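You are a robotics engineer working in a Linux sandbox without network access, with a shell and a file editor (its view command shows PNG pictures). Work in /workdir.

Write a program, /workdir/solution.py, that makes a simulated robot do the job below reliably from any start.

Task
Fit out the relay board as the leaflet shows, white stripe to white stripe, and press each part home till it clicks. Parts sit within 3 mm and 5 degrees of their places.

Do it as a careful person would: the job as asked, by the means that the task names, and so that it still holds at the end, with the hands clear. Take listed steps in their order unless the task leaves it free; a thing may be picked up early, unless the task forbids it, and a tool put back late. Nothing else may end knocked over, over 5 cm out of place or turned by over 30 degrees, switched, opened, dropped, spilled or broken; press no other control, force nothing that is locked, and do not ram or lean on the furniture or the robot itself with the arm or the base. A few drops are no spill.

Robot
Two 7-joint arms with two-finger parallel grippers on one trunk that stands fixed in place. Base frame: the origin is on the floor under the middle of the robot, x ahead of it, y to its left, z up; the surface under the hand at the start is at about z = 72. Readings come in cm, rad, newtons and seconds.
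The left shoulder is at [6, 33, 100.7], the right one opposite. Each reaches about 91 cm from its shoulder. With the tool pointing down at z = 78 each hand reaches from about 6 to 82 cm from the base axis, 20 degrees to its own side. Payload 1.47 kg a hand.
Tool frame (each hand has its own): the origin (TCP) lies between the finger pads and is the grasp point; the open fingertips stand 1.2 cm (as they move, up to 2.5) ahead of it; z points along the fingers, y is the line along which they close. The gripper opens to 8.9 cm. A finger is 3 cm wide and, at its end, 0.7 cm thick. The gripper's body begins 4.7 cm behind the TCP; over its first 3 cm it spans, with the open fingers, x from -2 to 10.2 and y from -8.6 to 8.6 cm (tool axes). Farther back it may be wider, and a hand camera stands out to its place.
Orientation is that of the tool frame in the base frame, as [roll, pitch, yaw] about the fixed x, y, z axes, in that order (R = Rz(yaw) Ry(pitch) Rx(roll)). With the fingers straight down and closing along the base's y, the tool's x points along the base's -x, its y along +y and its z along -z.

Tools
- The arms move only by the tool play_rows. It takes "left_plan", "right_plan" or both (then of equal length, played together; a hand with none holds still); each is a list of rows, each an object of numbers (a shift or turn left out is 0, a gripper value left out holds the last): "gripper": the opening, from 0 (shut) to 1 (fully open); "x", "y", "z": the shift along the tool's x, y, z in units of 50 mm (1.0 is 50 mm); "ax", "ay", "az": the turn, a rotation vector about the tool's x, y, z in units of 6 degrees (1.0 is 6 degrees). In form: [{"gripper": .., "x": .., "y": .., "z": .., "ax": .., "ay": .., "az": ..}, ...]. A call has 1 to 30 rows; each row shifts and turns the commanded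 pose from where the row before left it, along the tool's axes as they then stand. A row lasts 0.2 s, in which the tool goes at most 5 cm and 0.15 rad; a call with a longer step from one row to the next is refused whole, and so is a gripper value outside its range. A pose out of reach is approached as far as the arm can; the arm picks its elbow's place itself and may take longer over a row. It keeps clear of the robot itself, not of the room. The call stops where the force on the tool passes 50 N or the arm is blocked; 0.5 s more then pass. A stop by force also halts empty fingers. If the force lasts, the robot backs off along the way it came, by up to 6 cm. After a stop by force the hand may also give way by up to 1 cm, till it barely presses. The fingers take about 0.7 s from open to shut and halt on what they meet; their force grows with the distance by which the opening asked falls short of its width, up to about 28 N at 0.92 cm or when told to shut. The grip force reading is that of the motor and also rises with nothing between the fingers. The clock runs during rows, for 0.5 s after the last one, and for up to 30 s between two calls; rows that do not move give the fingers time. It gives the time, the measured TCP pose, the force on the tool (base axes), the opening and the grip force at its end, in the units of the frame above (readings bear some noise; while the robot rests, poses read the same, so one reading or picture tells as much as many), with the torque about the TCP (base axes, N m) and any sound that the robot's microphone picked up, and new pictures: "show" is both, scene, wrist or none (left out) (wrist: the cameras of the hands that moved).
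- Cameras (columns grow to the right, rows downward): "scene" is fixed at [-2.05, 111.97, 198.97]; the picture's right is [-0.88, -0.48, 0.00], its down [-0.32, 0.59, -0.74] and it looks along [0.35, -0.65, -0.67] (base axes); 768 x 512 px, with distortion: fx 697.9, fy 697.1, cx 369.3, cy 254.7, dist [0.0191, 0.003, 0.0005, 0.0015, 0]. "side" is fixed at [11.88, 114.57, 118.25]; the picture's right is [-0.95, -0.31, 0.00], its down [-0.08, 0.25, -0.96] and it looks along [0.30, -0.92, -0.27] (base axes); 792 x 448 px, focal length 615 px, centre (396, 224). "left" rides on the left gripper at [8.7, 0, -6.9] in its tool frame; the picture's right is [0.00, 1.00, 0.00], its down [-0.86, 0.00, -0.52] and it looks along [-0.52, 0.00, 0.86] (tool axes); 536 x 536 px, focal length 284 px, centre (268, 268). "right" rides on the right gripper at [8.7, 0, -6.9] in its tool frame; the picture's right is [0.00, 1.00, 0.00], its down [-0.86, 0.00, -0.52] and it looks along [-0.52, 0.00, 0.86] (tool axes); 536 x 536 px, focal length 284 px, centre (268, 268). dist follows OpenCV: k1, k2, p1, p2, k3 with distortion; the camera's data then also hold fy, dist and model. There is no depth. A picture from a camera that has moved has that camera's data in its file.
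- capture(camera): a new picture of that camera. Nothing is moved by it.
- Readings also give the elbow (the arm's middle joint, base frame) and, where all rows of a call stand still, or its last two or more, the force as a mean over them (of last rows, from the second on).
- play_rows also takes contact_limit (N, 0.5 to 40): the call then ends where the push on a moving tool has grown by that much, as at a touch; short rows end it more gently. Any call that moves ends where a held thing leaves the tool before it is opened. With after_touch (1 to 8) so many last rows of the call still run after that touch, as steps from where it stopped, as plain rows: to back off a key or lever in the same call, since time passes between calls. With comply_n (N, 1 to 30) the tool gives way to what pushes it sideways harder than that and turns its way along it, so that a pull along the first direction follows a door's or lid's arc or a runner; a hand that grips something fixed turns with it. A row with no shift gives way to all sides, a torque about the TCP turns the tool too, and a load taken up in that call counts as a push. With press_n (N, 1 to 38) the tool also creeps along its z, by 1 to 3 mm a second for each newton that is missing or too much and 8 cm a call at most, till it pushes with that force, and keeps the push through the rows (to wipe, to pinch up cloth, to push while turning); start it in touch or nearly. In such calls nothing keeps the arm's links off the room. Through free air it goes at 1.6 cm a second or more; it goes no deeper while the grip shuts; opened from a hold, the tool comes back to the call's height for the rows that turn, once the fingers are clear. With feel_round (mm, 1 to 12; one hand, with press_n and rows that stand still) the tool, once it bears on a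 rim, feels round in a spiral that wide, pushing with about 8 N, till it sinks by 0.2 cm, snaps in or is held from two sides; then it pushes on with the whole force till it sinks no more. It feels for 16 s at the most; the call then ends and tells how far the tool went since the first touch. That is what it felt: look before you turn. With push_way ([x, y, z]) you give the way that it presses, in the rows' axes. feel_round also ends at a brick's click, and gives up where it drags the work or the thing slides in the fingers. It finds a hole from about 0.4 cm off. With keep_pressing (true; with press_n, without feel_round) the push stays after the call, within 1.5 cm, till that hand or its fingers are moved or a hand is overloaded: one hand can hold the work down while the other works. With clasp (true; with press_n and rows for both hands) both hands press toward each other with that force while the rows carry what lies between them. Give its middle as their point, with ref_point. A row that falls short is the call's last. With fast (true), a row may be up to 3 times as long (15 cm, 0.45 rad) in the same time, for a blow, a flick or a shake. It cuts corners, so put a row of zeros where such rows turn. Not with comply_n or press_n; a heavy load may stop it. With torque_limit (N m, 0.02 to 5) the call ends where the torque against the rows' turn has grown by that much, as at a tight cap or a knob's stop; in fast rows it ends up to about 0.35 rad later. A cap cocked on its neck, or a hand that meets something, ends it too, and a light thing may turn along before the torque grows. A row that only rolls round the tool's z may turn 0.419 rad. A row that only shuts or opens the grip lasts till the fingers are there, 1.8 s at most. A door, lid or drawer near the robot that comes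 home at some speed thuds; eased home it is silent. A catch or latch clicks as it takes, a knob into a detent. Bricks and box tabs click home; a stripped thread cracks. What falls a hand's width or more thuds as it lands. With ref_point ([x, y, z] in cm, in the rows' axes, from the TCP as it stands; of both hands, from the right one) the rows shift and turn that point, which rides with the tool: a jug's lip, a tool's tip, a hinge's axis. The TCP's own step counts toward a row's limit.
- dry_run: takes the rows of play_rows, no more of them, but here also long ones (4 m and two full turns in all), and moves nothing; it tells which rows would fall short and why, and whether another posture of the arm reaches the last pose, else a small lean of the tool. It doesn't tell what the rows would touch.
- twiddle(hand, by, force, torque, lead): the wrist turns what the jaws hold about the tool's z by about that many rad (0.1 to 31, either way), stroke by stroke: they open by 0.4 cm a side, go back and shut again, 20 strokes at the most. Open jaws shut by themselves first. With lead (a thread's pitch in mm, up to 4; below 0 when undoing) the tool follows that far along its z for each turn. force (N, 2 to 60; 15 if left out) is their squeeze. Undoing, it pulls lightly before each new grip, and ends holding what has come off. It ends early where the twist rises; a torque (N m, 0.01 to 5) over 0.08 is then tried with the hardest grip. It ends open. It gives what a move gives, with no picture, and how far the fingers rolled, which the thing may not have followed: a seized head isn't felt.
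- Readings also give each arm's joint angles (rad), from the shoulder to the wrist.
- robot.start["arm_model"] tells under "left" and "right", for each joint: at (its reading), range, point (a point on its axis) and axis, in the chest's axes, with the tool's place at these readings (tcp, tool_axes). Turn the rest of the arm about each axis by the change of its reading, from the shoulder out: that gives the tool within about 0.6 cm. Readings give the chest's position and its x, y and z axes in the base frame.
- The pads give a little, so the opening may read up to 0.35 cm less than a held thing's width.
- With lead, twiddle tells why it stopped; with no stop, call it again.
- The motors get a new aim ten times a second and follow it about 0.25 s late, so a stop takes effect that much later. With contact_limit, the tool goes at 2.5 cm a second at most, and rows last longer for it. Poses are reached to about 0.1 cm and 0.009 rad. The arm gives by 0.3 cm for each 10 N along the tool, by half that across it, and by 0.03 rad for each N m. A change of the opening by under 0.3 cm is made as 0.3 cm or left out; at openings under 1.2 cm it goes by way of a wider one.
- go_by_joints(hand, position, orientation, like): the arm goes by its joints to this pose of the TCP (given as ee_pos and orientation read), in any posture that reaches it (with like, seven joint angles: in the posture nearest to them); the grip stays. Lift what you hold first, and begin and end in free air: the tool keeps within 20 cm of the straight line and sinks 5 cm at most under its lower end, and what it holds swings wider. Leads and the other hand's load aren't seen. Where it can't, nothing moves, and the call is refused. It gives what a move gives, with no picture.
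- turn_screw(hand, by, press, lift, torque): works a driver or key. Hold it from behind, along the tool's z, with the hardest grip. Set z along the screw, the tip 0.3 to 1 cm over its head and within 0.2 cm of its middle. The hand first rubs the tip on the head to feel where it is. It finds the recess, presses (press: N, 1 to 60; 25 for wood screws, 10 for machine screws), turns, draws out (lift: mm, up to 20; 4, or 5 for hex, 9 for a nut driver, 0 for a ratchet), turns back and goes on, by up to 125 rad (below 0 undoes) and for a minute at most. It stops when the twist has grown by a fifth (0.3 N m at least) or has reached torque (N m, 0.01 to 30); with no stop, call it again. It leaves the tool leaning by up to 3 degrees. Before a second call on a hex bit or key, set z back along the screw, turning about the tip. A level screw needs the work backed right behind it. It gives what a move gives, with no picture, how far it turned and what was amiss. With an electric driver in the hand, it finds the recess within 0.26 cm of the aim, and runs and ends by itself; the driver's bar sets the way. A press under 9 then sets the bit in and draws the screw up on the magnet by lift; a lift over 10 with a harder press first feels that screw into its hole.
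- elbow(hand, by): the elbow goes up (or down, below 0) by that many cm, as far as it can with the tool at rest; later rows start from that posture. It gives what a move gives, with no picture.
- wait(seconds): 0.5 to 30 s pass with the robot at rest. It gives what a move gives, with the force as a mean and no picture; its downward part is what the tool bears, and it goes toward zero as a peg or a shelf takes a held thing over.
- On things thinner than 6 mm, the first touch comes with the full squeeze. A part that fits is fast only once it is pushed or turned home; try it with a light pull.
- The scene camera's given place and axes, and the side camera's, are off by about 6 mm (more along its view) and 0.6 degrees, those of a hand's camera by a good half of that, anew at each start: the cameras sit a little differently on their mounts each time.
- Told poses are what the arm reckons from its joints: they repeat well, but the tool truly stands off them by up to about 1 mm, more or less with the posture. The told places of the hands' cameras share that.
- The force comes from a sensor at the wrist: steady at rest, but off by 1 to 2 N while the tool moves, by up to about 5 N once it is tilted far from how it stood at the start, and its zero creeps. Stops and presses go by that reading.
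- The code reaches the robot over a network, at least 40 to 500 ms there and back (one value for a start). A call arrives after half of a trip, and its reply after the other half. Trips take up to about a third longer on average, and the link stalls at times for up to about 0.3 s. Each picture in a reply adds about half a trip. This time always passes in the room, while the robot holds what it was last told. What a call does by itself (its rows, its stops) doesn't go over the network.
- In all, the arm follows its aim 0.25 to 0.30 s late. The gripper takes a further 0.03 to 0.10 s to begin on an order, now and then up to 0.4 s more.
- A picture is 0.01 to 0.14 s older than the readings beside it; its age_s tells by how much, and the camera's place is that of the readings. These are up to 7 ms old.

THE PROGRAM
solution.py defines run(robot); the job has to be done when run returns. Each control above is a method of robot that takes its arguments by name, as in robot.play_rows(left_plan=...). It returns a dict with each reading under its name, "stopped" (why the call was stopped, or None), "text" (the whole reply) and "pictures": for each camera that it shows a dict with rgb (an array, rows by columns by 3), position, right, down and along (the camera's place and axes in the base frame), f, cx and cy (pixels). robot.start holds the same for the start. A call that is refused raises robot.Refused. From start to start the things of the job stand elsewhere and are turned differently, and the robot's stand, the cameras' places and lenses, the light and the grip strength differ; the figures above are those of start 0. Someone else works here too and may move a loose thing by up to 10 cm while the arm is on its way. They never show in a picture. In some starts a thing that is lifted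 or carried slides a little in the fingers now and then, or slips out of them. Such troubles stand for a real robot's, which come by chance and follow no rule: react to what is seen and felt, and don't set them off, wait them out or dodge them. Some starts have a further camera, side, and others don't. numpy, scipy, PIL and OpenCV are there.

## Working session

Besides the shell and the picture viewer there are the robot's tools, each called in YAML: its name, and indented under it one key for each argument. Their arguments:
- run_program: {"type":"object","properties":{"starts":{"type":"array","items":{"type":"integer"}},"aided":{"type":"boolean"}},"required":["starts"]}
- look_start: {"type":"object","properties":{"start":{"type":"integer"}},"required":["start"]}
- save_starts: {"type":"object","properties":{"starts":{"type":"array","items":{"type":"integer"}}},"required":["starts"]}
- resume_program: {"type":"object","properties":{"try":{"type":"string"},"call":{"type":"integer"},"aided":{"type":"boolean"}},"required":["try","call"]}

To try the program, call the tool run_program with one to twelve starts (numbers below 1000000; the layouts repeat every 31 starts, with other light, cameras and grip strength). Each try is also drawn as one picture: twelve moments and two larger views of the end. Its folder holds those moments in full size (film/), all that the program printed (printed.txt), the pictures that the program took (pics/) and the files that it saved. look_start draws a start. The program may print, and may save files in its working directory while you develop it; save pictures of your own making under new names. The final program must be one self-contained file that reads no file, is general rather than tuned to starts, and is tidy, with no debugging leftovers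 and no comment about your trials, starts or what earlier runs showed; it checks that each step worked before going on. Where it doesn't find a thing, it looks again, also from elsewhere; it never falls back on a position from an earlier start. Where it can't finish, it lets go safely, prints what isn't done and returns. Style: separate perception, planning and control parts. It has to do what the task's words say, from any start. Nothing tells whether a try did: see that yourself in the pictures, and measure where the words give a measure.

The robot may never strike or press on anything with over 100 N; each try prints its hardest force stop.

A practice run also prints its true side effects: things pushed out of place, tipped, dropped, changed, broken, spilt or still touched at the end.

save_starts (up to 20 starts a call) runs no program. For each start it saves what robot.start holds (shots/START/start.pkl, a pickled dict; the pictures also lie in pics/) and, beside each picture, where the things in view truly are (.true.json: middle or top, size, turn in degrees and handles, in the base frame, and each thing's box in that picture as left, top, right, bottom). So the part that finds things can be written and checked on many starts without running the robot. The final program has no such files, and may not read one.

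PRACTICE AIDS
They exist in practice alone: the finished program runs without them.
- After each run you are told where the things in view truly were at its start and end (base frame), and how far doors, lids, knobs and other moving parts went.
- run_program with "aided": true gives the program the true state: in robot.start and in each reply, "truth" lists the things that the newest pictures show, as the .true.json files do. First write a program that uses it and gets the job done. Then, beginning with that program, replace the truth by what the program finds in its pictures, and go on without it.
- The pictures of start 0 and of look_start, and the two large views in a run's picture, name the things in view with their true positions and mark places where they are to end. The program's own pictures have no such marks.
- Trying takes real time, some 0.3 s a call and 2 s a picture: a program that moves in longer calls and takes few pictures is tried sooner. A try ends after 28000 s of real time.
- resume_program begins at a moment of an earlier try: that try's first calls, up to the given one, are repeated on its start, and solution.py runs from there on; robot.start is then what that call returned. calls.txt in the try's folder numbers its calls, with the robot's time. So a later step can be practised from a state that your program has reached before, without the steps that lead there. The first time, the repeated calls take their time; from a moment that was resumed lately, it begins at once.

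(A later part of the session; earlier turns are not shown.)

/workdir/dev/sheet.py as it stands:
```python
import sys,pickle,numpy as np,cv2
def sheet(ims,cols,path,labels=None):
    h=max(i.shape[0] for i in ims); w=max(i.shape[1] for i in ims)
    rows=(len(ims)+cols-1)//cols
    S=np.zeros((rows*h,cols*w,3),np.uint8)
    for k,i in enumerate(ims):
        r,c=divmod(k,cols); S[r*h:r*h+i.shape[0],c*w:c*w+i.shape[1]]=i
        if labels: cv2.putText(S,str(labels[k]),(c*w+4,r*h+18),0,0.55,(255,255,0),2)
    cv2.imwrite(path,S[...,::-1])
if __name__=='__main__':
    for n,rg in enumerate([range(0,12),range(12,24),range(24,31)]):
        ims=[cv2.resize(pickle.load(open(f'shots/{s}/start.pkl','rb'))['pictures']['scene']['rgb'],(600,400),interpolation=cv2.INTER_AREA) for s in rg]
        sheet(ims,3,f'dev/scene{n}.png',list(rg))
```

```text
J dq 0.07 r t 75.9 [ 69.27 -14.04  82.78] e [-0.03  0.02 -0.01] r [-0.11 -0.09 -0.2 ] F [0.2, 0.1, 0.0] w 8.9 q [ 0.69  0.79 -0.49  1.43  0.24  0.91 -2.23] sw -19 miny -32.8 
J dq 0.05 r t 80.8 [ 70.53 -16.22  82.78] e [-0.    0.02 -0.04] r [-0.07 -0.1   0.11] F [0.0, 0.0, -0.3] w 8.9 q [ 0.54  0.91 -0.56  1.22  0.66  1.19  1.29] sw -25 miny -34.8 
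J dq 0.00 r t 83.5 [ 36. -28.  99.] e [ 0.01 -0.04  0.04] r [ 0.23  0.04 -0.09] F [0.0, 0.2, 0.0] w 8.9 q [-0.39 -0.67  0.45  2.5   0.29  1.27  2.33] sw -22 miny -38.7

start 10: the program ran to its end; ended at 75 s after 44 calls; force stops 0; side effects: none; picture: runs/008_start10/film.png
truly, at the start (base frame, cm): red relay middle [67.8, -32.0, 73.4], turned -179.0 degrees; blue relay middle [53.0, 0.4, 73.8], turned -178.0 degrees; blue relay middle [67.4, 23.8, 73.4], turned 79.0 degrees; blue relay middle [47.0, -15.8, 73.4], turned 87.0 degrees; terminal block middle [58.9, 6.1, 73.3], turned 163.0 degrees; yellow fuse middle [52.5, -9.5, 72.9], turned -100.0 degrees; large capacitor middle [58.2, -21.6, 73.7], turned -139.0 degrees; left parts holder middle [58.0, 15.5, 72.8], turned -90.0 degrees; new coil middle [56.5, 37.5, 74.5], turned -65.0 degrees; right parts holder middle [58.0, -29.5, 72.8], turned -90.0 degrees; leaflet middle [82.5, 2.4, 85.3], turned -85.0 degrees
truly, at the end (base frame, cm): red relay middle [67.8, -32.0, 73.4], turned -179.0 degrees; blue relay middle [53.0, 0.4, 73.8], turned -178.0 degrees; blue relay middle [67.4, 23.8, 73.4], turned 79.0 degrees; blue relay middle [47.0, -15.8, 73.4], turned 87.0 degrees; terminal block middle [58.9, 6.1, 73.3], turned 163.0 degrees; yellow fuse middle [52.5, -9.5, 72.9], turned -100.0 degrees; large capacitor middle [58.2, -21.6, 73.7], turned -139.0 degrees; new coil middle [56.5, 37.5, 74.5], turned -65.0 degrees; right parts holder middle [58.0, -29.5, 72.8], turned -90.0 degrees; left parts holder middle [58.0, 15.5, 72.8], turned -90.0 degrees
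.0, 0.0] w 8.9 q [ 3.01 -0.98 -1.94  1.46 -0.93  1.33  1.4 ] sw 52 miny -8.4 
J dq 0.04 l t 25.1 [41.3  -4.38 94.52] e [-0.04  0.04  0.05] r [-0.    0.09  0.18] F [0.2, 0.1, -0.2] w 8.9 q [ 2.87 -0.41 -1.91  1.89 -0.42  1.15  2.69] sw 24 miny -8.9 
J dq 0.08 l t 28.5 [36. 28. 99.] e [-0.01  0.04  0.01] r [ 0.18  0.07 -0.03] F [-0.2, 0.2, -0.1] w 8.9 q [ 0.65 -0.65 -0.39  2.5  -0.25  1.26  2.85] sw 19 miny 19.3 
J dq 0.02 r t 29.9 [ 44.43 -31.96  99.68] e [ 0.06 -0.03 -0.02] r [ 0.18 -0.09 -0.22] F [-0.3, 0.0, 0.0] w 8.9 q [-0.06 -0.11  0.01  2.05  0.13  1.44 -2.7 ] sw -0 miny -46.6 
J dq 0.01 r t 31.2 [ 60.32 -36.18 100.29] e [ 0.03 -0.01  0.02] r [-0.08  0.22 -0.08] F [0.2, 0.0, 0.0] w 8.9 q [-0.06  0.24  0.01  1.64 -0.    1.27 -2.5 ] sw 0 miny -47.3 
J dq 0.02 r t 37.6 [ 62.74 -29.47  98.37] e [-0.03 -0.04 -0.02] r [-0.07 -0.06 -0.09] F [-0.4, 0.2, 0.2] w 8.9 q [ 0.08  0.32 -0.02  1.58  0.    1.24  2.5 ] sw -0 miny -45.6 
J dq 0.06 r t 44.1 [ 56.91 -10.    91.72] e [-0.03  0.03  0.02] r [ 0.09 -0.01 -0.18] F [0.0, 0.2, 0.2] w 8.9 q [ 0.4   0.19  0.06  2.03 -0.2   0.69 -2.54] sw 1 miny -41.3 
J dq 0.01 r t 49.9 [61.3  -8.73 87.43] e [ 0.02 -0.01 -0.01] r [ 0.09 -0.32  0.16] F [0.1, -0.1, -0.3] w 8.9 q [ 0.92  0.68 -0.62  1.47  0.23  1.16  1.87] sw -22 miny -34.2 
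J dq 0.07 r t 54.4 [ 59.3  -10.28  89.78] e [-0.06 -0.03 -0.01] r [-0.11 -0.02  0.13] F [-0.3, 0.0, 0.0] w 8.9 q [ 0.98  0.53 -0.7   1.67  0.38  1.09 -1.41] sw -20 miny -34.5 
J dq 0.04 r t 57.3 [ 55.25 -10.18  86.92] e [-0.02 -0.06  0.03] r [ 0.2  -0.05 -0.01] F [-0.3, 0.1, 0.4] w 8.9 q [ 1.17  0.49 -0.84  1.87  0.44  0.98  0.4 ] sw -21 miny -35.9 
J dq 0.06 r t 59.6 [41.3  -9.62 94.52] e [ 0.02 -0.05  0.01] r [-0.23 -0.21 -0.18] F [-0.4, -0.1, 0.0] w 8.9 q [ 2.3   0.54 -1.87  2.22  0.56  1.16  1.71] sw -34 miny -44.3 
J dq 0.03 r t 61.8 [ 57.04 -22.27  82.58] e [0.07 0.02 0.03] r [0.03 0.12 0.24] F [-0.1, 0.4, 0.6] w 8.9 q [ 1.22  0.57 -1.08  2.12  0.87  0.74  2.21] sw -29 miny -36.2 
J dq 0.10 r t 68.0 [ 57.17 -20.74  82.58] e [-0.03  0.01 -0.  ] r [0.1  0.18 0.2 ] F [-0.1, -0.2, -0.5] w 8.9 q [ 1.21  0.55 -0.98  2.08  0.48  0.69 -2.49] sw -26 miny -36.1 
J dq 0.04 r t 73.1 [ 58.43 -22.92  82.58] e [ 0.02  0.01 -0.02] r [-0.12  0.18 -0.06] F [0.0, -0.1, 0.2] w 8.9 q [ 0.82  0.54 -0.77  1.92  0.68  0.96  1.08] sw -21 miny -35.2 
J dq 0.01 r t 75.4 [ 36. -28.  99.] e [0.02 0.02 0.04] r [-0.23 -0.04 -0.2 ] F [-0.4, 0.2, -0.4] w 8.9 q [-0.4  -0.67  0.46  2.5   0.29  1.27  2.33] sw -23 miny -38.5

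start 12: the program ran to its end; ended at 79 s after 44 calls; force stops 0; side effects: none; picture: runs/008_start12/film.png
truly, at the start (base frame, cm): red relay middle [69.0, -15.2, 73.8], turned -69.0 degrees; blue relay middle [42.7, 19.9, 73.4], turned -91.0 degrees; blue relay middle [43.8, 6.1, 73.4], turned -114.0 degrees; blue relay middle [56.4, 2.6, 73.4], turned 75.0 degrees; terminal block middle [50.3, 19.2, 72.7], turned -9.0 degrees; yellow fuse middle [51.0, 13.3, 72.5], turned -32.0 degrees; large capacitor middle [50.1, -6.7, 73.5], turned 94.0 degrees; right parts holder middle [63.0, -24.5, 72.8], turned -90.0 degrees; left parts holder middle [63.0, 20.5, 72.8], turned -90.0 degrees; new coil middle [61.5, 42.5, 74.5], turned -65.0 degrees
truly, at the end (base frame, cm): red relay middle [69.0, -15.2, 73.8], turned -69.0 degrees; blue relay middle [42.7, 19.9, 73.4], turned -91.0 degrees; blue relay middle [43.8, 6.1, 73.4], turned -114.0 degrees; blue relay middle [56.4, 2.6, 73.4], turned 75.0 degrees; terminal block middle [50.3, 19.2, 72.7], turned -9.0 degrees; yellow fuse middle [51.0, 13.3, 72.5], turned -32.0 degrees; large capacitor middle [50.1, -6.7, 73.5], turned 94.0 degrees; right parts holder middle [63.0, -24.5, 72.8], turned -90.0 degrees; new coil middle [61.5, 42.5, 74.5], turned -65.0 degrees; left parts holder middle [63.0, 20.5, 72.8], turned -90.0 degrees
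-0.3, 0.1] w 8.88 q [ 2.99 -0.94 -2.07  1.39 -0.82  1.29  1.22] sw 46 miny -3.4 
J dq 0.03 l t 26.1 [46.3   0.62 94.52] e [-0.04  0.04 -0.01] r [ 0.11 -0.09 -0.1 ] F [0.0, -0.2, 0.1] w 8.88 q [ 2.76 -0.41 -1.94  1.88 -0.42  1.15  2.54] sw 23 miny -4.0 
J dq 0.07 l t 29.5 [36. 28. 99.] e [-0.01  0.04 -0.02] r [-0.07  0.06 -0.2 ] F [0.0, -0.3, 0.2] w 8.88 q [ 0.65 -0.65 -0.4   2.5  -0.25  1.26  2.84] sw 19 miny 19.3 
J dq 0.04 r t 31.1 [ 49.43 -26.96  99.68] e [ 0.03 -0.06  0.01] r [0.07 0.3  0.14] F [0.2, 0.0, -0.2] w 8.88 q [ 0.02  0.06  0.04  1.86  0.14  1.45 -2.59] sw 0 miny -46.2 
J dq 0.05 r t 33.1 [ 65.32 -31.18 100.29] e [0.03 0.02 0.  ] r [-0.23  0.04  0.09] F [0.1, 0.0, 0.0] w 8.88 q [ 0.56  0.51 -0.72  1.38  0.33  1.38 -2.61] sw -21 miny -39.7 
J dq 0.02 r t 39.7 [ 67.74 -24.47  98.37] e [ 0.04  0.05 -0.04] r [-0.09  0.07  0.08] F [0.0, -0.2, -0.1] w 8.88 q [ 0.57  0.63 -0.67  1.24  0.38  1.4   2.38] sw -23 miny -37.6 
J dq 0.10 r t 46.5 [61.91 -5.   91.72] e [ 0.02 -0.05  0.03] r [ 0.2  -0.13 -0.04] F [0.2, -0.2, -0.1] w 8.88 q [ 1.09  0.5  -0.7   1.73  0.27  0.8  -2.82] sw -19 miny -35.3 
J dq 0.01 r t 52.9 [66.3  -3.73 87.43] e [-0.01 -0.02 -0.05] r [-0.03  0.09 -0.03] F [0.1, 0.0, 0.0] w 8.88 q [ 0.73  0.96 -0.47  0.94  0.23  1.39  1.96] sw -22 miny -33.1 
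J dq 0.05 r t 57.5 [64.3  -5.28 89.78] e [ 0.02 -0.01  0.03] r [ 0.    0.09 -0.33] F [0.2, -0.1, -0.2] w 8.88 q [ 0.79  0.74 -0.53  1.28  0.37  1.23 -1.31] sw -20 miny -33.4 
J dq 0.01 r t 60.6 [60.25 -5.18 86.92] e [0.01 0.03 0.02] r [ 0.09 -0.02 -0.01] F [0.2, 0.0, -0.1] w 8.88 q [ 0.97  0.67 -0.66  1.54  0.44  1.09  0.47] sw -23 miny -34.5 
J dq 0.02 r t 63.2 [46.3  -4.62 94.52] e [-0.01 -0.01 -0.04] r [0.11 0.09 0.1 ] F [0.3, 0.1, -0.1] w 8.88 q [ 1.83  0.35 -1.34  1.98  0.38  1.11  1.9 ] sw -21 miny -41.1 
J dq 0.02 r t 65.2 [48.94 -7.37 82.38] e [-0.05  0.01  0.02] r [-0.07  0.19  0.12] F [0.3, -0.3, -0.2] w 8.88 q [ 1.58  0.44 -1.04  2.24  0.68  0.6   2.67] sw -22 miny -39.1 
J dq 0.09 r t 71.6 [49.07 -5.84 82.38] e [-0.04  0.03 -0.  ] r [-0.07 -0.13  0.09] F [0.4, -0.1, -0.2] w 8.88 q [ 1.44  0.45 -0.85  2.11  0.25  0.69 -1.99] sw -19 miny -37.9 
J dq 0.04 r t 76.6 [50.33 -8.02 82.38] e [0.04 0.   0.03] r [ 0.09 -0.02  0.01] F [0.3, 0.0, -0.1] w 8.88 q [ 1.3   0.47 -0.9   2.08  0.74  0.85  1.34] sw -21 miny -36.8 
J dq 0.08 r t 79.4 [ 36. -28.  99.] e [-0.03  0.02 -0.01] r [-0.11 -0.1  -0.2 ] F [0.1, -0.1, -0.2] w 8.88 q [ 2.52  0.76 -2.52  2.49  0.42  1.33  2.2 ] sw -34 miny -45.5

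start 15: the program ran to its end; ended at 72 s after 38 calls; force stops 0; side effects: none; picture: runs/008_start15/film.png
truly, at the start (base frame, cm): red relay middle [54.7, -36.8, 73.4], turned -163.0 degrees; blue relay middle [50.3, 6.8, 73.4], turned 165.0 degrees; blue relay middle [56.9, 0.9, 73.4], turned 173.0 degrees; blue relay middle [53.1, -8.9, 73.4], turned -13.0 degrees; terminal block middle [53.2, 24.9, 72.7], turned 176.0 degrees; yellow fuse middle [75.8, 14.8, 72.5], turned -127.0 degrees; large capacitor middle [77.8, -17.0, 73.5], turned -39.0 degrees; left parts holder middle [63.0, 20.5, 72.8], turned -90.0 degrees; right parts holder middle [63.0, -24.5, 72.8], turned -90.0 degrees; new coil middle [61.5, 42.5, 74.5], turned -65.0 degrees; leaflet middle [90.5, 1.2, 85.3], turned -94.0 degrees
truly, at the end (base frame, cm): red relay middle [54.7, -36.8, 73.4], turned -163.0 degrees; blue relay middle [50.3, 6.8, 73.4], turned 165.0 degrees; blue relay middle [56.9, 0.9, 73.4], turned 173.0 degrees; blue relay middle [53.1, -8.9, 73.4], turned -13.0 degrees; terminal block middle [53.2, 24.9, 72.7], turned 176.0 degrees; yellow fuse middle [75.8, 14.8, 72.5], turned -127.0 degrees; large capacitor middle [77.8, -17.0, 73.5], turned -39.0 degrees; right parts holder middle [63.0, -24.5, 72.8], turned -90.0 degrees; new coil middle [61.5, 42.5, 74.5], turned -65.0 degrees; left parts holder middle [63.0, 20.5, 72.8], turned -90.0 degrees
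1] w 8.88 q [-0.01  0.59  0.73  1.59 -0.66  0.95 -2.21] sw 22 miny -3.6 
J dq 0.05 l t 24.6 [66.3  -0.27 87.43] e [-0.02 -0.02  0.02] r [-0.03 -0.09  0.11] F [-0.1, 0.0, -0.4] w 8.88 q [ 0.45  1.13  0.38  0.58 -0.48  1.57  2.23] sw 20 miny -10.7 
J dq 0.01 l t 29.1 [64.3   1.28 89.78] e [ 0.03  0.01 -0.02] r [ 0.    0.09 -0.01] F [-0.2, 0.1, -0.1] w 8.88 q [ 0.18  0.82  0.54  1.14 -0.41  1.28 -0.88] sw 23 miny -4.4 
J dq 0.02 l t 32.2 [60.25  1.18 86.92] e [ 0.02 -0.   -0.02] r [ 0.12 -0.09  0.18] F [0.0, -0.1, -0.2] w 8.88 q [ 0.11  0.72  0.59  1.43 -0.42  1.13  1.03] sw 22 miny -3.9 
J dq 0.04 l t 34.6 [46.3   0.62 94.52] e [ 0.    0.01 -0.  ] r [0.29 0.02 0.07] F [0.2, -0.2, -0.1] w 8.88 q [ 0.15  0.21  0.57  1.89 -0.13  1.09  2.34] sw 7 miny -4.4 
J dq 0.01 l t 36.6 [36. 28. 99.] e [-0.04 -0.02 -0.01] r [-0.03  0.02  0.09] F [-0.3, -0.3, 0.0] w 8.88 q [ 0.54 -0.63 -0.31  2.51 -0.19  1.25  2.8 ] sw 15 miny 18.7 
J dq 0.07 r t 38.2 [ 49.43 -26.96  99.68] e [0.05 0.03 0.02] r [ 0.03 -0.13  0.26] F [-0.1, -0.2, -0.1] w 8.88 q [ 1.09  0.11 -1.07  1.86  0.23  1.46 -2.67] sw -6 miny -43.7 
J dq 0.07 r t 39.9 [ 65.32 -31.18 100.29] e [ 0.05  0.04 -0.05] r [-0.07  0.06  0.32] F [0.0, -0.1, -0.3] w 8.88 q [ 0.65  0.56 -0.88  1.37  0.43  1.41 -2.67] sw -27 miny -37.8 
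J dq 0.03 r t 46.4 [ 67.74 -24.47  98.37] e [-0.01 -0.03  0.  ] r [-0.06  0.1   0.08] F [0.0, -0.1, -0.1] w 8.88 q [ 0.65  0.67 -0.8   1.23  0.47  1.42  2.33] sw -29 miny -36.1 
J dq 0.09 r t 53.1 [61.91 -5.   91.72] e [-0.01  0.02  0.  ] r [0.03 0.28 0.1 ] F [-0.1, -0.2, 0.0] w 8.88 q [ 1.1   0.51 -0.71  1.71  0.29  0.81 -2.83] sw -19 miny -35.4 
J dq 0.03 r t 59.5 [66.3  -3.73 87.43] e [ 0.01 -0.02 -0.  ] r [ 0.09  0.09 -0.08] F [0.0, -0.1, -0.5] w 8.88 q [ 0.75  0.96 -0.51  0.94  0.26  1.39  1.94] sw -24 miny -33.1 
J dq 0.05 r t 64.1 [64.3  -5.28 89.78] e [0.01 0.02 0.04] r [-0.11 -0.21 -0.1 ] F [0.1, -0.1, -0.3] w 8.88 q [ 0.79  0.73 -0.53  1.28  0.36  1.22 -1.31] sw -20 miny -33.4 
J dq 0.01 r t 67.1 [60.25 -5.18 86.92] e [ 0.03 -0.04 -0.01] r [ 0.09 -0.02 -0.07] F [0.0, -0.1, -0.2] w 8.88 q [ 0.97  0.67 -0.66  1.54  0.44  1.09  0.48] sw -23 miny -34.5 
J dq 0.02 r t 69.6 [46.3  -4.62 94.52] e [-0.03 -0.   -0.05] r [ 0.23  0.02 -0.01] F [-0.1, 0.0, -0.2] w 8.88 q [ 1.84  0.34 -1.34  1.98  0.38  1.11  1.9 ] sw -21 miny -41.1 
J dq 0.07 r t 72.4 [ 36. -28.  99.] e [-0.04  0.02 -0.04] r [-0.05 -0.26  0.2 ] F [0.3, 0.1, -0.2] w 8.88 q [ 2.52  0.76 -2.52  2.49  0.43  1.33  2.19] sw -34 miny -45.5

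start 17: the program ran to its end; ended at 101 s after 44 calls; force stops 0; side effects: none; picture: runs/008_start17/film.png
truly, at the start (base frame, cm): red relay middle [76.8, -18.6, 73.4], turned -15.0 degrees; blue relay middle [70.5, 25.3, 73.4], turned 85.0 degrees; blue relay middle [46.6, 3.5, 73.4], turned -114.0 degrees; blue relay middle [72.6, -27.9, 73.4], turned 166.0 degrees; terminal block middle [46.2, 12.1, 72.7], turned 109.0 degrees; yellow fuse middle [49.0, -8.7, 72.5], turned -105.0 degrees; large capacitor middle [47.8, -15.3, 73.5], turned -106.0 degrees; left parts holder middle [58.0, 20.5, 72.8], turned -90.0 degrees; right parts holder middle [58.0, -24.5, 72.8], turned -90.0 degrees; new coil middle [56.5, 42.5, 74.5], turned -65.0 degrees; leaflet middle [86.3, 7.5, 85.3], turned -87.0 degrees
truly, at the end (base frame, cm): red relay middle [76.8, -18.6, 73.4], turned -15.0 degrees; blue relay middle [70.5, 25.3, 73.4], turned 85.0 degrees; blue relay middle [46.6, 3.5, 73.4], turned -114.0 degrees; blue relay middle [72.6, -27.9, 73.4], turned 166.0 degrees; terminal block middle [46.2, 12.1, 72.7], turned 109.0 degrees; yellow fuse middle [49.0, -8.7, 72.5], turned -105.0 degrees; large capacitor middle [47.8, -15.3, 73.5], turned -106.0 degrees; right parts holder middle [58.0, -24.5, 72.8], turned -90.0 degrees; left parts holder middle [58.0, 20.5, 72.8], turned -90.0 degrees; new coil middle [56.5, 42.5, 74.5], turned -65.0 degrees
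7 q [ 0.02  0.59  0.68  1.67 -0.42  1.04  1.1 ] sw 21 miny -3.4 
J dq 0.07 l t 40.0 [41.3   0.62 94.52] e [-0.04  0.01 -0.05] r [-0.06 -0.03  0.07] F [0.2, -0.1, -0.4] w 8.87 q [-0.6   0.29  1.44  2.04 -0.33  1.08  2.56] sw 18 miny -4.0 
J dq 0.07 l t 43.5 [36. 28. 99.] e [-0.01 -0.01  0.04] r [-0.39  0.03 -0.08] F [0.4, 0.4, -0.1] w 8.87 q [-2.35  0.69  2.63  2.5  -0.33  1.29  2.92] sw 26 miny 20.2 
J dq 0.05 r t 45.2 [ 44.43 -26.96  99.68] e [0.09 0.03 0.  ] r [-0.14  0.16 -0.06] F [-0.6, 0.1, -0.5] w 8.87 q [-0.69 -0.14  0.72  2.04  0.23  1.44 -2.66] sw -6 miny -43.7 
J dq 0.04 r t 48.5 [ 60.32 -31.18 100.29] e [ 0.08  0.03 -0.03] r [-0.27  0.   -0.03] F [0.0, 0.3, -0.2] w 8.87 q [-2.21 -0.43  2.04  1.64  0.38  1.32 -2.67] sw -24 miny -43.8 
J dq 0.12 r t 55.7 [ 62.74 -24.47  98.37] e [-0.02 -0.02 -0.01] r [0.03 0.02 0.08] F [0.1, 0.4, 0.2] w 8.87 q [-2.24 -0.53  2.15  1.53  0.45  1.33  2.31] sw -27 miny -44.0 
J dq 0.01 r t 63.1 [56.91 -5.   91.72] e [ 0.01 -0.02 -0.02] r [ 0.2  -0.01 -0.15] F [0.1, 0.4, 0.3] w 8.87 q [-1.71 -0.45  2.15  1.92  0.36  0.76 -2.84] sw -22 miny -40.1 
J dq 0.08 r t 70.1 [61.3  -3.73 87.43] e [ 0.05 -0.02 -0.01] r [-0.03 -0.03  0.11] F [0.0, 0.3, 0.3] w 8.87 q [-2.09 -0.86  2.33  1.29  0.45  1.29  1.84] sw -34 miny -42.9 
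J dq 0.05 r t 75.3 [59.3  -5.28 89.78] e [-0.01 -0.01 -0.03] r [ 0.23 -0.09  0.13] F [-0.1, 0.2, -0.1] w 8.87 q [-2.09 -0.62  2.39  1.55  0.46  1.14 -1.37] sw -24 miny -42.9 
J dq 0.07 r t 78.9 [55.25 -5.18 86.92] e [ 0.01 -0.03  0.05] r [ 0.03 -0.01 -0.01] F [-0.1, 0.1, 0.2] w 8.87 q [-1.91 -0.59  2.28  1.76  0.51  1.04  0.45] sw -25 miny -41.7 
J dq 0.01 r t 82.1 [41.3  -4.62 94.52] e [ 0.02 -0.01 -0.01] r [-0.11 -0.09  0.27] F [-0.3, 0.3, 0.3] w 8.87 q [-0.91 -0.47  1.44  2.12  0.51  1.14  1.85] sw -30 miny -34.1 
J dq 0.04 r t 84.9 [ 46.64 -15.97  82.38] e [-0.02  0.06 -0.  ] r [ 0.09 -0.11  0.  ] F [0.2, 0.3, 0.3] w 8.87 q [-1.32 -0.42  1.75  2.44  0.82  0.59  2.41] sw -24 miny -37.0 
J dq 0.02 r t 92.3 [ 46.77 -14.44  82.38] e [-0.    0.04  0.04] r [ 0.09 -0.03 -0.01] F [0.0, 0.5, 0.3] w 8.87 q [-1.41 -0.39  1.9   2.37  0.37  0.61 -2.21] sw -22 miny -37.7 
J dq 0.04 r t 98.2 [ 48.03 -16.62  82.38] e [ 0.01  0.01 -0.04] r [ 0.1  -0.07 -0.  ] F [-0.1, 0.6, -0.1] w 8.87 q [-1.64 -0.45  1.91  2.27  0.83  0.87  1.11] sw -25 miny -39.6 
J dq 0.01 r t 101.3 [ 36. -28.  99.] e [-0.02 -0.01  0.03] r [ 0.09 -0.07  0.08] F [-0.3, 0.3, -0.1] w 8.87 q [-0.54 -0.72  0.56  2.49  0.38  1.31  2.24] sw -30 miny -35.4

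start 20: the program ran to its end; ended at 98 s after 42 calls; force stops 0; side effects: none; picture: runs/008_start20/film.png
truly, at the start (base frame, cm): red relay middle [42.7, -45.0, 73.4], turned 180.0 degrees; blue relay middle [70.6, 8.9, 73.4], turned -60.0 degrees; blue relay middle [70.8, -3.0, 73.6], turned -3.0 degrees; blue relay middle [59.2, -25.3, 73.9], turned -90.0 degrees; terminal block middle [39.4, -11.4, 72.7], turned 179.0 degrees; yellow fuse middle [45.5, -21.8, 72.5], turned 17.0 degrees; large capacitor middle [44.6, -37.0, 73.5], turned -107.0 degrees; left parts holder middle [58.0, 10.5, 72.8], turned -90.0 degrees; right parts holder middle [58.0, -34.5, 72.8], turned -90.0 degrees; new coil middle [56.5, 32.5, 74.5], turned -65.0 degrees; leaflet middle [86.2, -3.1, 85.3], turned -86.0 degrees
truly, at the end (base frame, cm): red relay middle [42.7, -45.0, 73.4], turned 180.0 degrees; blue relay middle [70.6, 8.9, 73.4], turned -60.0 degrees; blue relay middle [70.8, -3.0, 73.6], turned -3.0 degrees; blue relay middle [59.2, -25.3, 73.9], turned -90.0 degrees; terminal block middle [39.4, -11.4, 72.7], turned 179.0 degrees; yellow fuse middle [45.5, -21.8, 72.5], turned 17.0 degrees; large capacitor middle [44.6, -37.0, 73.5], turned -107.0 degrees; new coil middle [56.5, 32.5, 74.5], turned -65.0 degrees; right parts holder middle [58.0, -34.5, 72.8], turned -90.0 degrees; star knob middle [56.2, 55.0, 80.3], turned -90.0 degrees; left parts holder middle [58.0, 10.5, 72.8], turned -90.0 degrees; coil clamp middle [61.5, 55.0, 79.9], turned -90.0 degrees; burnt coil middle [61.5, 55.0, 76.1], turned -90.0 degrees; star knob middle [66.8, 55.0, 80.3], turned -90.0 degrees
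[ 0.32  0.78  0.58  1.31 -0.44  1.17  1.2 ] sw 23 miny -13.5 
J dq 0.05 l t 36.1 [41.3  -9.38 94.52] e [-0.02  0.04  0.02] r [ 0.11 -0.03 -0.1 ] F [0.1, -0.3, 0.0] w 8.89 q [ 0.29  0.36  0.68  1.73 -0.24  1.14  2.61] sw 14 miny -14.0 
J dq 0.00 l t 39.0 [36. 28. 99.] e [-0.05 -0.03 -0.04] r [-0.22 -0.12 -0.03] F [0.2, 0.0, 0.1] w 8.89 q [ 0.55 -0.63 -0.32  2.51 -0.19  1.25  2.79] sw 15 miny 18.8 
J dq 0.02 r t 40.8 [ 44.43 -36.96  99.68] e [ 0.07 -0.03  0.02] r [ 0.07  0.3  -0.09] F [-0.1, 0.6, -0.3] w 8.89 q [-0.18 -0.09  0.02  2.03  0.09  1.46 -2.8 ] sw -0 miny -46.9 
J dq 0.01 r t 43.2 [ 60.32 -41.18 100.29] e [ 0.02  0.01 -0.1 ] r [-0.03  0.1  -0.03] F [0.0, 0.1, 0.2] w 8.89 q [-0.16  0.25  0.01  1.62 -0.01  1.27 -2.59] sw 0 miny -48.4 
J dq 0.02 r t 50.6 [ 62.74 -34.47  98.37] e [ 0.04 -0.   -0.01] r [0.02 0.02 0.2 ] F [0.0, -0.2, 0.1] w 8.89 q [-0.01  0.32 -0.02  1.58  0.01  1.24  2.41] sw -0 miny -46.8 
J dq 0.00 r t 58.1 [ 56.91 -15.    91.72] e [-0.03  0.03  0.03] r [ 0.09 -0.01 -0.18] F [0.0, -0.2, 0.6] w 8.89 q [ 0.37  0.13 -0.    2.11 -0.15  0.66 -2.67] sw -0 miny -42.9 
J dq 0.01 r t 64.9 [ 61.3  -13.73  87.43] e [-0.04 -0.03  0.01] r [-0.14  0.09 -0.03] F [0.0, -0.4, -0.2] w 8.89 q [ 0.93  0.64 -0.7   1.59  0.25  1.11  1.78] sw -23 miny -34.2 
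J dq 0.07 r t 70.4 [ 59.3  -15.28  89.78] e [0.02 0.04 0.  ] r [-0.06  0.09 -0.22] F [0.2, -0.2, 0.1] w 8.89 q [ 0.98  0.49 -0.77  1.75  0.38  1.06 -1.5 ] sw -20 miny -34.5 
J dq 0.05 r t 74.2 [ 55.25 -15.18  86.92] e [ 0.02 -0.04 -0.04] r [0.12 0.09 0.22] F [0.1, -0.3, 0.1] w 8.89 q [ 1.17  0.45 -0.92  1.95  0.44  0.95  0.3 ] sw -21 miny -35.9 
J dq 0.06 r t 77.5 [ 41.3  -14.62  94.52] e [-0.05  0.03 -0.02] r [ 0.   -0.09  0.22] F [0.1, -0.3, 0.1] w 8.89 q [ 2.34  0.57 -2.01  2.3   0.56  1.17  1.59] sw -34 miny -44.6 
J dq 0.05 r t 80.7 [ 43.44 -37.67  82.38] e [-0.04  0.01 -0.03] r [0.32 0.08 0.06] F [-0.1, -0.3, 0.3] w 8.89 q [ 1.67  0.44 -1.78  2.62  0.92  0.69  1.76] sw -25 miny -44.6 
J dq 0.03 r t 88.3 [ 43.57 -36.14  82.38] e [ 0.01  0.04 -0.03] r [-0.03  0.29  0.05] F [0.0, -0.6, 0.3] w 8.89 q [ 1.85  0.38 -1.81  2.66  0.54  0.5  -2.86] sw -21 miny -41.2 
J dq 0.02 r t 94.7 [ 44.83 -38.32  82.38] e [-0.03  0.01  0.02] r [-0.08 -0.05  0.12] F [0.1, 0.3, 0.1] w 8.89 q [ 1.25  0.37 -1.48  2.42  0.7   0.9   0.67] sw -22 miny -47.2 
J dq 0.02 r t 98.2 [ 36. -28.  99.] e [0.02 0.01 0.07] r [ 0.   -0.15 -0.09] F [0.0, -0.2, -0.1] w 8.89 q [ 2.57  0.73 -2.56  2.49  0.39  1.31  2.23] sw -31 miny -45.7

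start 21: the program ran to its end; ended at 63 s after 36 calls; force stops 0; side effects: none; picture: runs/008_start21/film.png
truly, at the start (base frame, cm): red relay middle [72.4, -20.7, 73.8], turned -93.0 degrees; blue relay middle [51.4, 1.9, 73.4], turned 78.0 degrees; blue relay middle [48.2, -9.3, 73.4], turned 53.0 degrees; blue relay middle [52.8, -15.7, 73.4], turned 163.0 degrees; terminal block middle [73.2, 14.3, 72.7], turned 110.0 degrees; yellow fuse middle [51.4, 7.5, 72.5], turned -169.0 degrees; large capacitor middle [72.0, -43.2, 73.5], turned 119.0 degrees; right parts holder middle [63.0, -29.5, 72.8], turned -90.0 degrees; left parts holder middle [63.0, 15.5, 72.8], turned -90.0 degrees; new coil middle [61.5, 37.5, 74.5], turned -65.0 degrees
truly, at the end (base frame, cm): red relay middle [72.4, -20.7, 73.8], turned -93.0 degrees; blue relay middle [51.4, 1.9, 73.4], turned 78.0 degrees; blue relay middle [48.2, -9.3, 73.4], turned 53.0 degrees; blue relay middle [52.8, -15.7, 73.4], turned 163.0 degrees; terminal block middle [73.2, 14.3, 72.7], turned 110.0 degrees; yellow fuse middle [51.4, 7.5, 72.5], turned -169.0 degrees; large capacitor middle [72.0, -43.2, 73.5], turned 119.0 degrees; new coil middle [61.5, 37.5, 74.5], turned -65.0 degrees; right parts holder middle [63.0, -29.5, 72.8], turned -90.0 degrees; left parts holder middle [63.0, 15.5, 72.8], turned -90.0 degrees; star knob middle [61.2, 60.0, 80.3], turned -90.0 degrees
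1.42  2.84] sw 15 miny 6.6 
J dq 0.01 l t 18.2 [61.91 -4.   91.72] e [0.06 0.03 0.  ] r [-0.09 -0.01 -0.23] F [-0.1, 0.2, 0.3] w 8.87 q [ 0.16  0.67  0.65  1.43 -0.65  1.02 -2.17] sw 23 miny -8.5 
no ik [66.3 -4.  74.6] -90.0 10 [66.3  -5.27 87.43]
J dq 0.04 l t 20.6 [64.3  -3.72 89.78] e [-0.04 -0.05 -0.05] r [-0.12  0.32  0.22] F [-0.4, 0.0, -0.1] w 8.87 q [ 0.36  0.95  0.44  0.89 -0.36  1.38 -0.87] sw 21 miny -9.4 
J dq 0.04 l t 23.7 [60.25 -3.82 86.92] e [-0.05  0.01  0.04] r [0.03 0.01 0.01] F [0.0, 0.2, -0.1] w 8.87 q [ 0.27  0.8   0.51  1.25 -0.38  1.18  1.05] sw 21 miny -8.5 
J dq 0.05 l t 26.2 [46.3  -4.38 94.52] e [ 0.01 -0.03 -0.01] r [-0.11  0.09  0.13] F [0.0, -0.1, 0.2] w 8.87 q [ 0.15  0.36  0.69  1.74 -0.25  1.14  2.49] sw 14 miny -9.0 
J dq 0.00 l t 28.4 [36. 28. 99.] e [ 0.   -0.01 -0.03] r [-0.   -0.15  0.09] F [-0.1, 0.1, 0.2] w 8.87 q [ 0.55 -0.63 -0.31  2.51 -0.19  1.24  2.8 ] sw 15 miny 18.7 
J dq 0.07 r t 30.0 [ 49.43 -31.96  99.68] e [ 0.03 -0.06  0.  ] r [-0.07  0.05  0.2 ] F [0.0, 0.4, 0.0] w 8.87 q [-0.11  0.05  0.07  1.86  0.12  1.46 -2.69] sw 0 miny -47.0 
J dq 0.04 r t 31.6 [ 65.32 -36.18 100.29] e [ 0.02  0.01 -0.04] r [0.14 0.11 0.09] F [0.3, 0.3, -0.2] w 8.87 q [ 0.13  0.43 -0.25  1.38  0.11  1.35 -2.56] sw -7 miny -45.6 
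J dq 0.02 r t 37.9 [ 67.74 -29.47  98.37] e [ 0.02 -0.   -0.02] r [ 0.23  0.04 -0.09] F [0.1, 0.2, -0.2] w 8.87 q [ 0.52  0.61 -0.69  1.27  0.39  1.39  2.29] sw -23 miny -39.0 
J dq 0.09 r t 44.7 [ 61.91 -10.    91.72] e [0.01 0.   0.02] r [ 0.09 -0.01 -0.3 ] F [0.1, 0.4, -0.1] w 8.87 q [ 1.12  0.45 -0.8   1.83  0.31  0.76 -2.92] sw -19 miny -35.5 
J dq 0.01 r t 50.9 [66.3  -8.73 87.43] e [ 0.04 -0.01 -0.04] r [-0.08 -0.2   0.02] F [-0.2, 0.1, -0.2] w 8.87 q [ 0.84  0.9  -0.69  1.15  0.37  1.3   1.8 ] sw -31 miny -33.6 
J dq 0.07 r t 55.4 [ 64.3  -10.28  89.78] e [0.02 0.01 0.02] r [ 0.11 -0.21  0.01] F [0.2, 0.0, -0.1] w 8.87 q [ 0.78  0.66 -0.56  1.42  0.36  1.17 -1.4 ] sw -20 miny -33.3 
J dq 0.02 r t 58.4 [ 60.25 -10.18  86.92] e [-0.01 -0.06 -0.02] r [ 0.09 -0.02 -0.13] F [0.2, 0.1, -0.1] w 8.87 q [ 0.95  0.6  -0.69  1.65  0.43  1.04  0.39] sw -21 miny -34.4 
J dq 0.02 r t 60.8 [46.3  -9.62 94.52] e [ 0.02 -0.    0.01] r [-0.   -0.32 -0.13] F [0.5, -0.1, -0.2] w 8.87 q [ 2.01  0.37 -1.6   2.08  0.41  1.1   1.78] sw -24 miny -42.4 
J dq 0.08 r t 63.1 [ 36. -28.  99.] e [ 0.    0.01 -0.01] r [-0.07 -0.06 -0.15] F [-0.1, 0.7, -0.2] w 8.87 q [ 2.52  0.76 -2.52  2.49  0.43  1.33  2.2 ] sw -34 miny -45.5
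```

```bash
cd /workdir; python - <<'E'
import pickle,sys,cv2
sys.path.insert(0,'dev')
from sheet import sheet
ims=[];lab=[]
for s in [1,2,3,6,7,9,10,12,15,17,20,21]:
    L=pickle.load(open(f'runs/008_start{s}/log.pkl','rb'))
    for h in('left','right'):
        v=[l for l in L if l[0]=='survey' and l[1]==h]
        ims.append(cv2.resize(v[1][2]['rgb'],(330,330),interpolation=cv2.INTER_AREA));lab.append(f'{s} {h}')
sheet(ims,6,'dev/a.png',lab)
ims=[];lab=[]
import numpy as np
for s in [1,2,3,6,7,9,10,12,17,20]:
    L=pickle.load(open(f'runs/008_start{s}/log.pkl','rb'))
    for l in L:
        if l[0]=='cap': ims.append(cv2.resize(l[2]['rgb'][185:320,200:335],(320,320),interpolation=cv2.INTER_CUBIC));lab.append(s)
sheet(ims[:24],6,'dev/b.png',lab)
E
```

```text
(no output)
```

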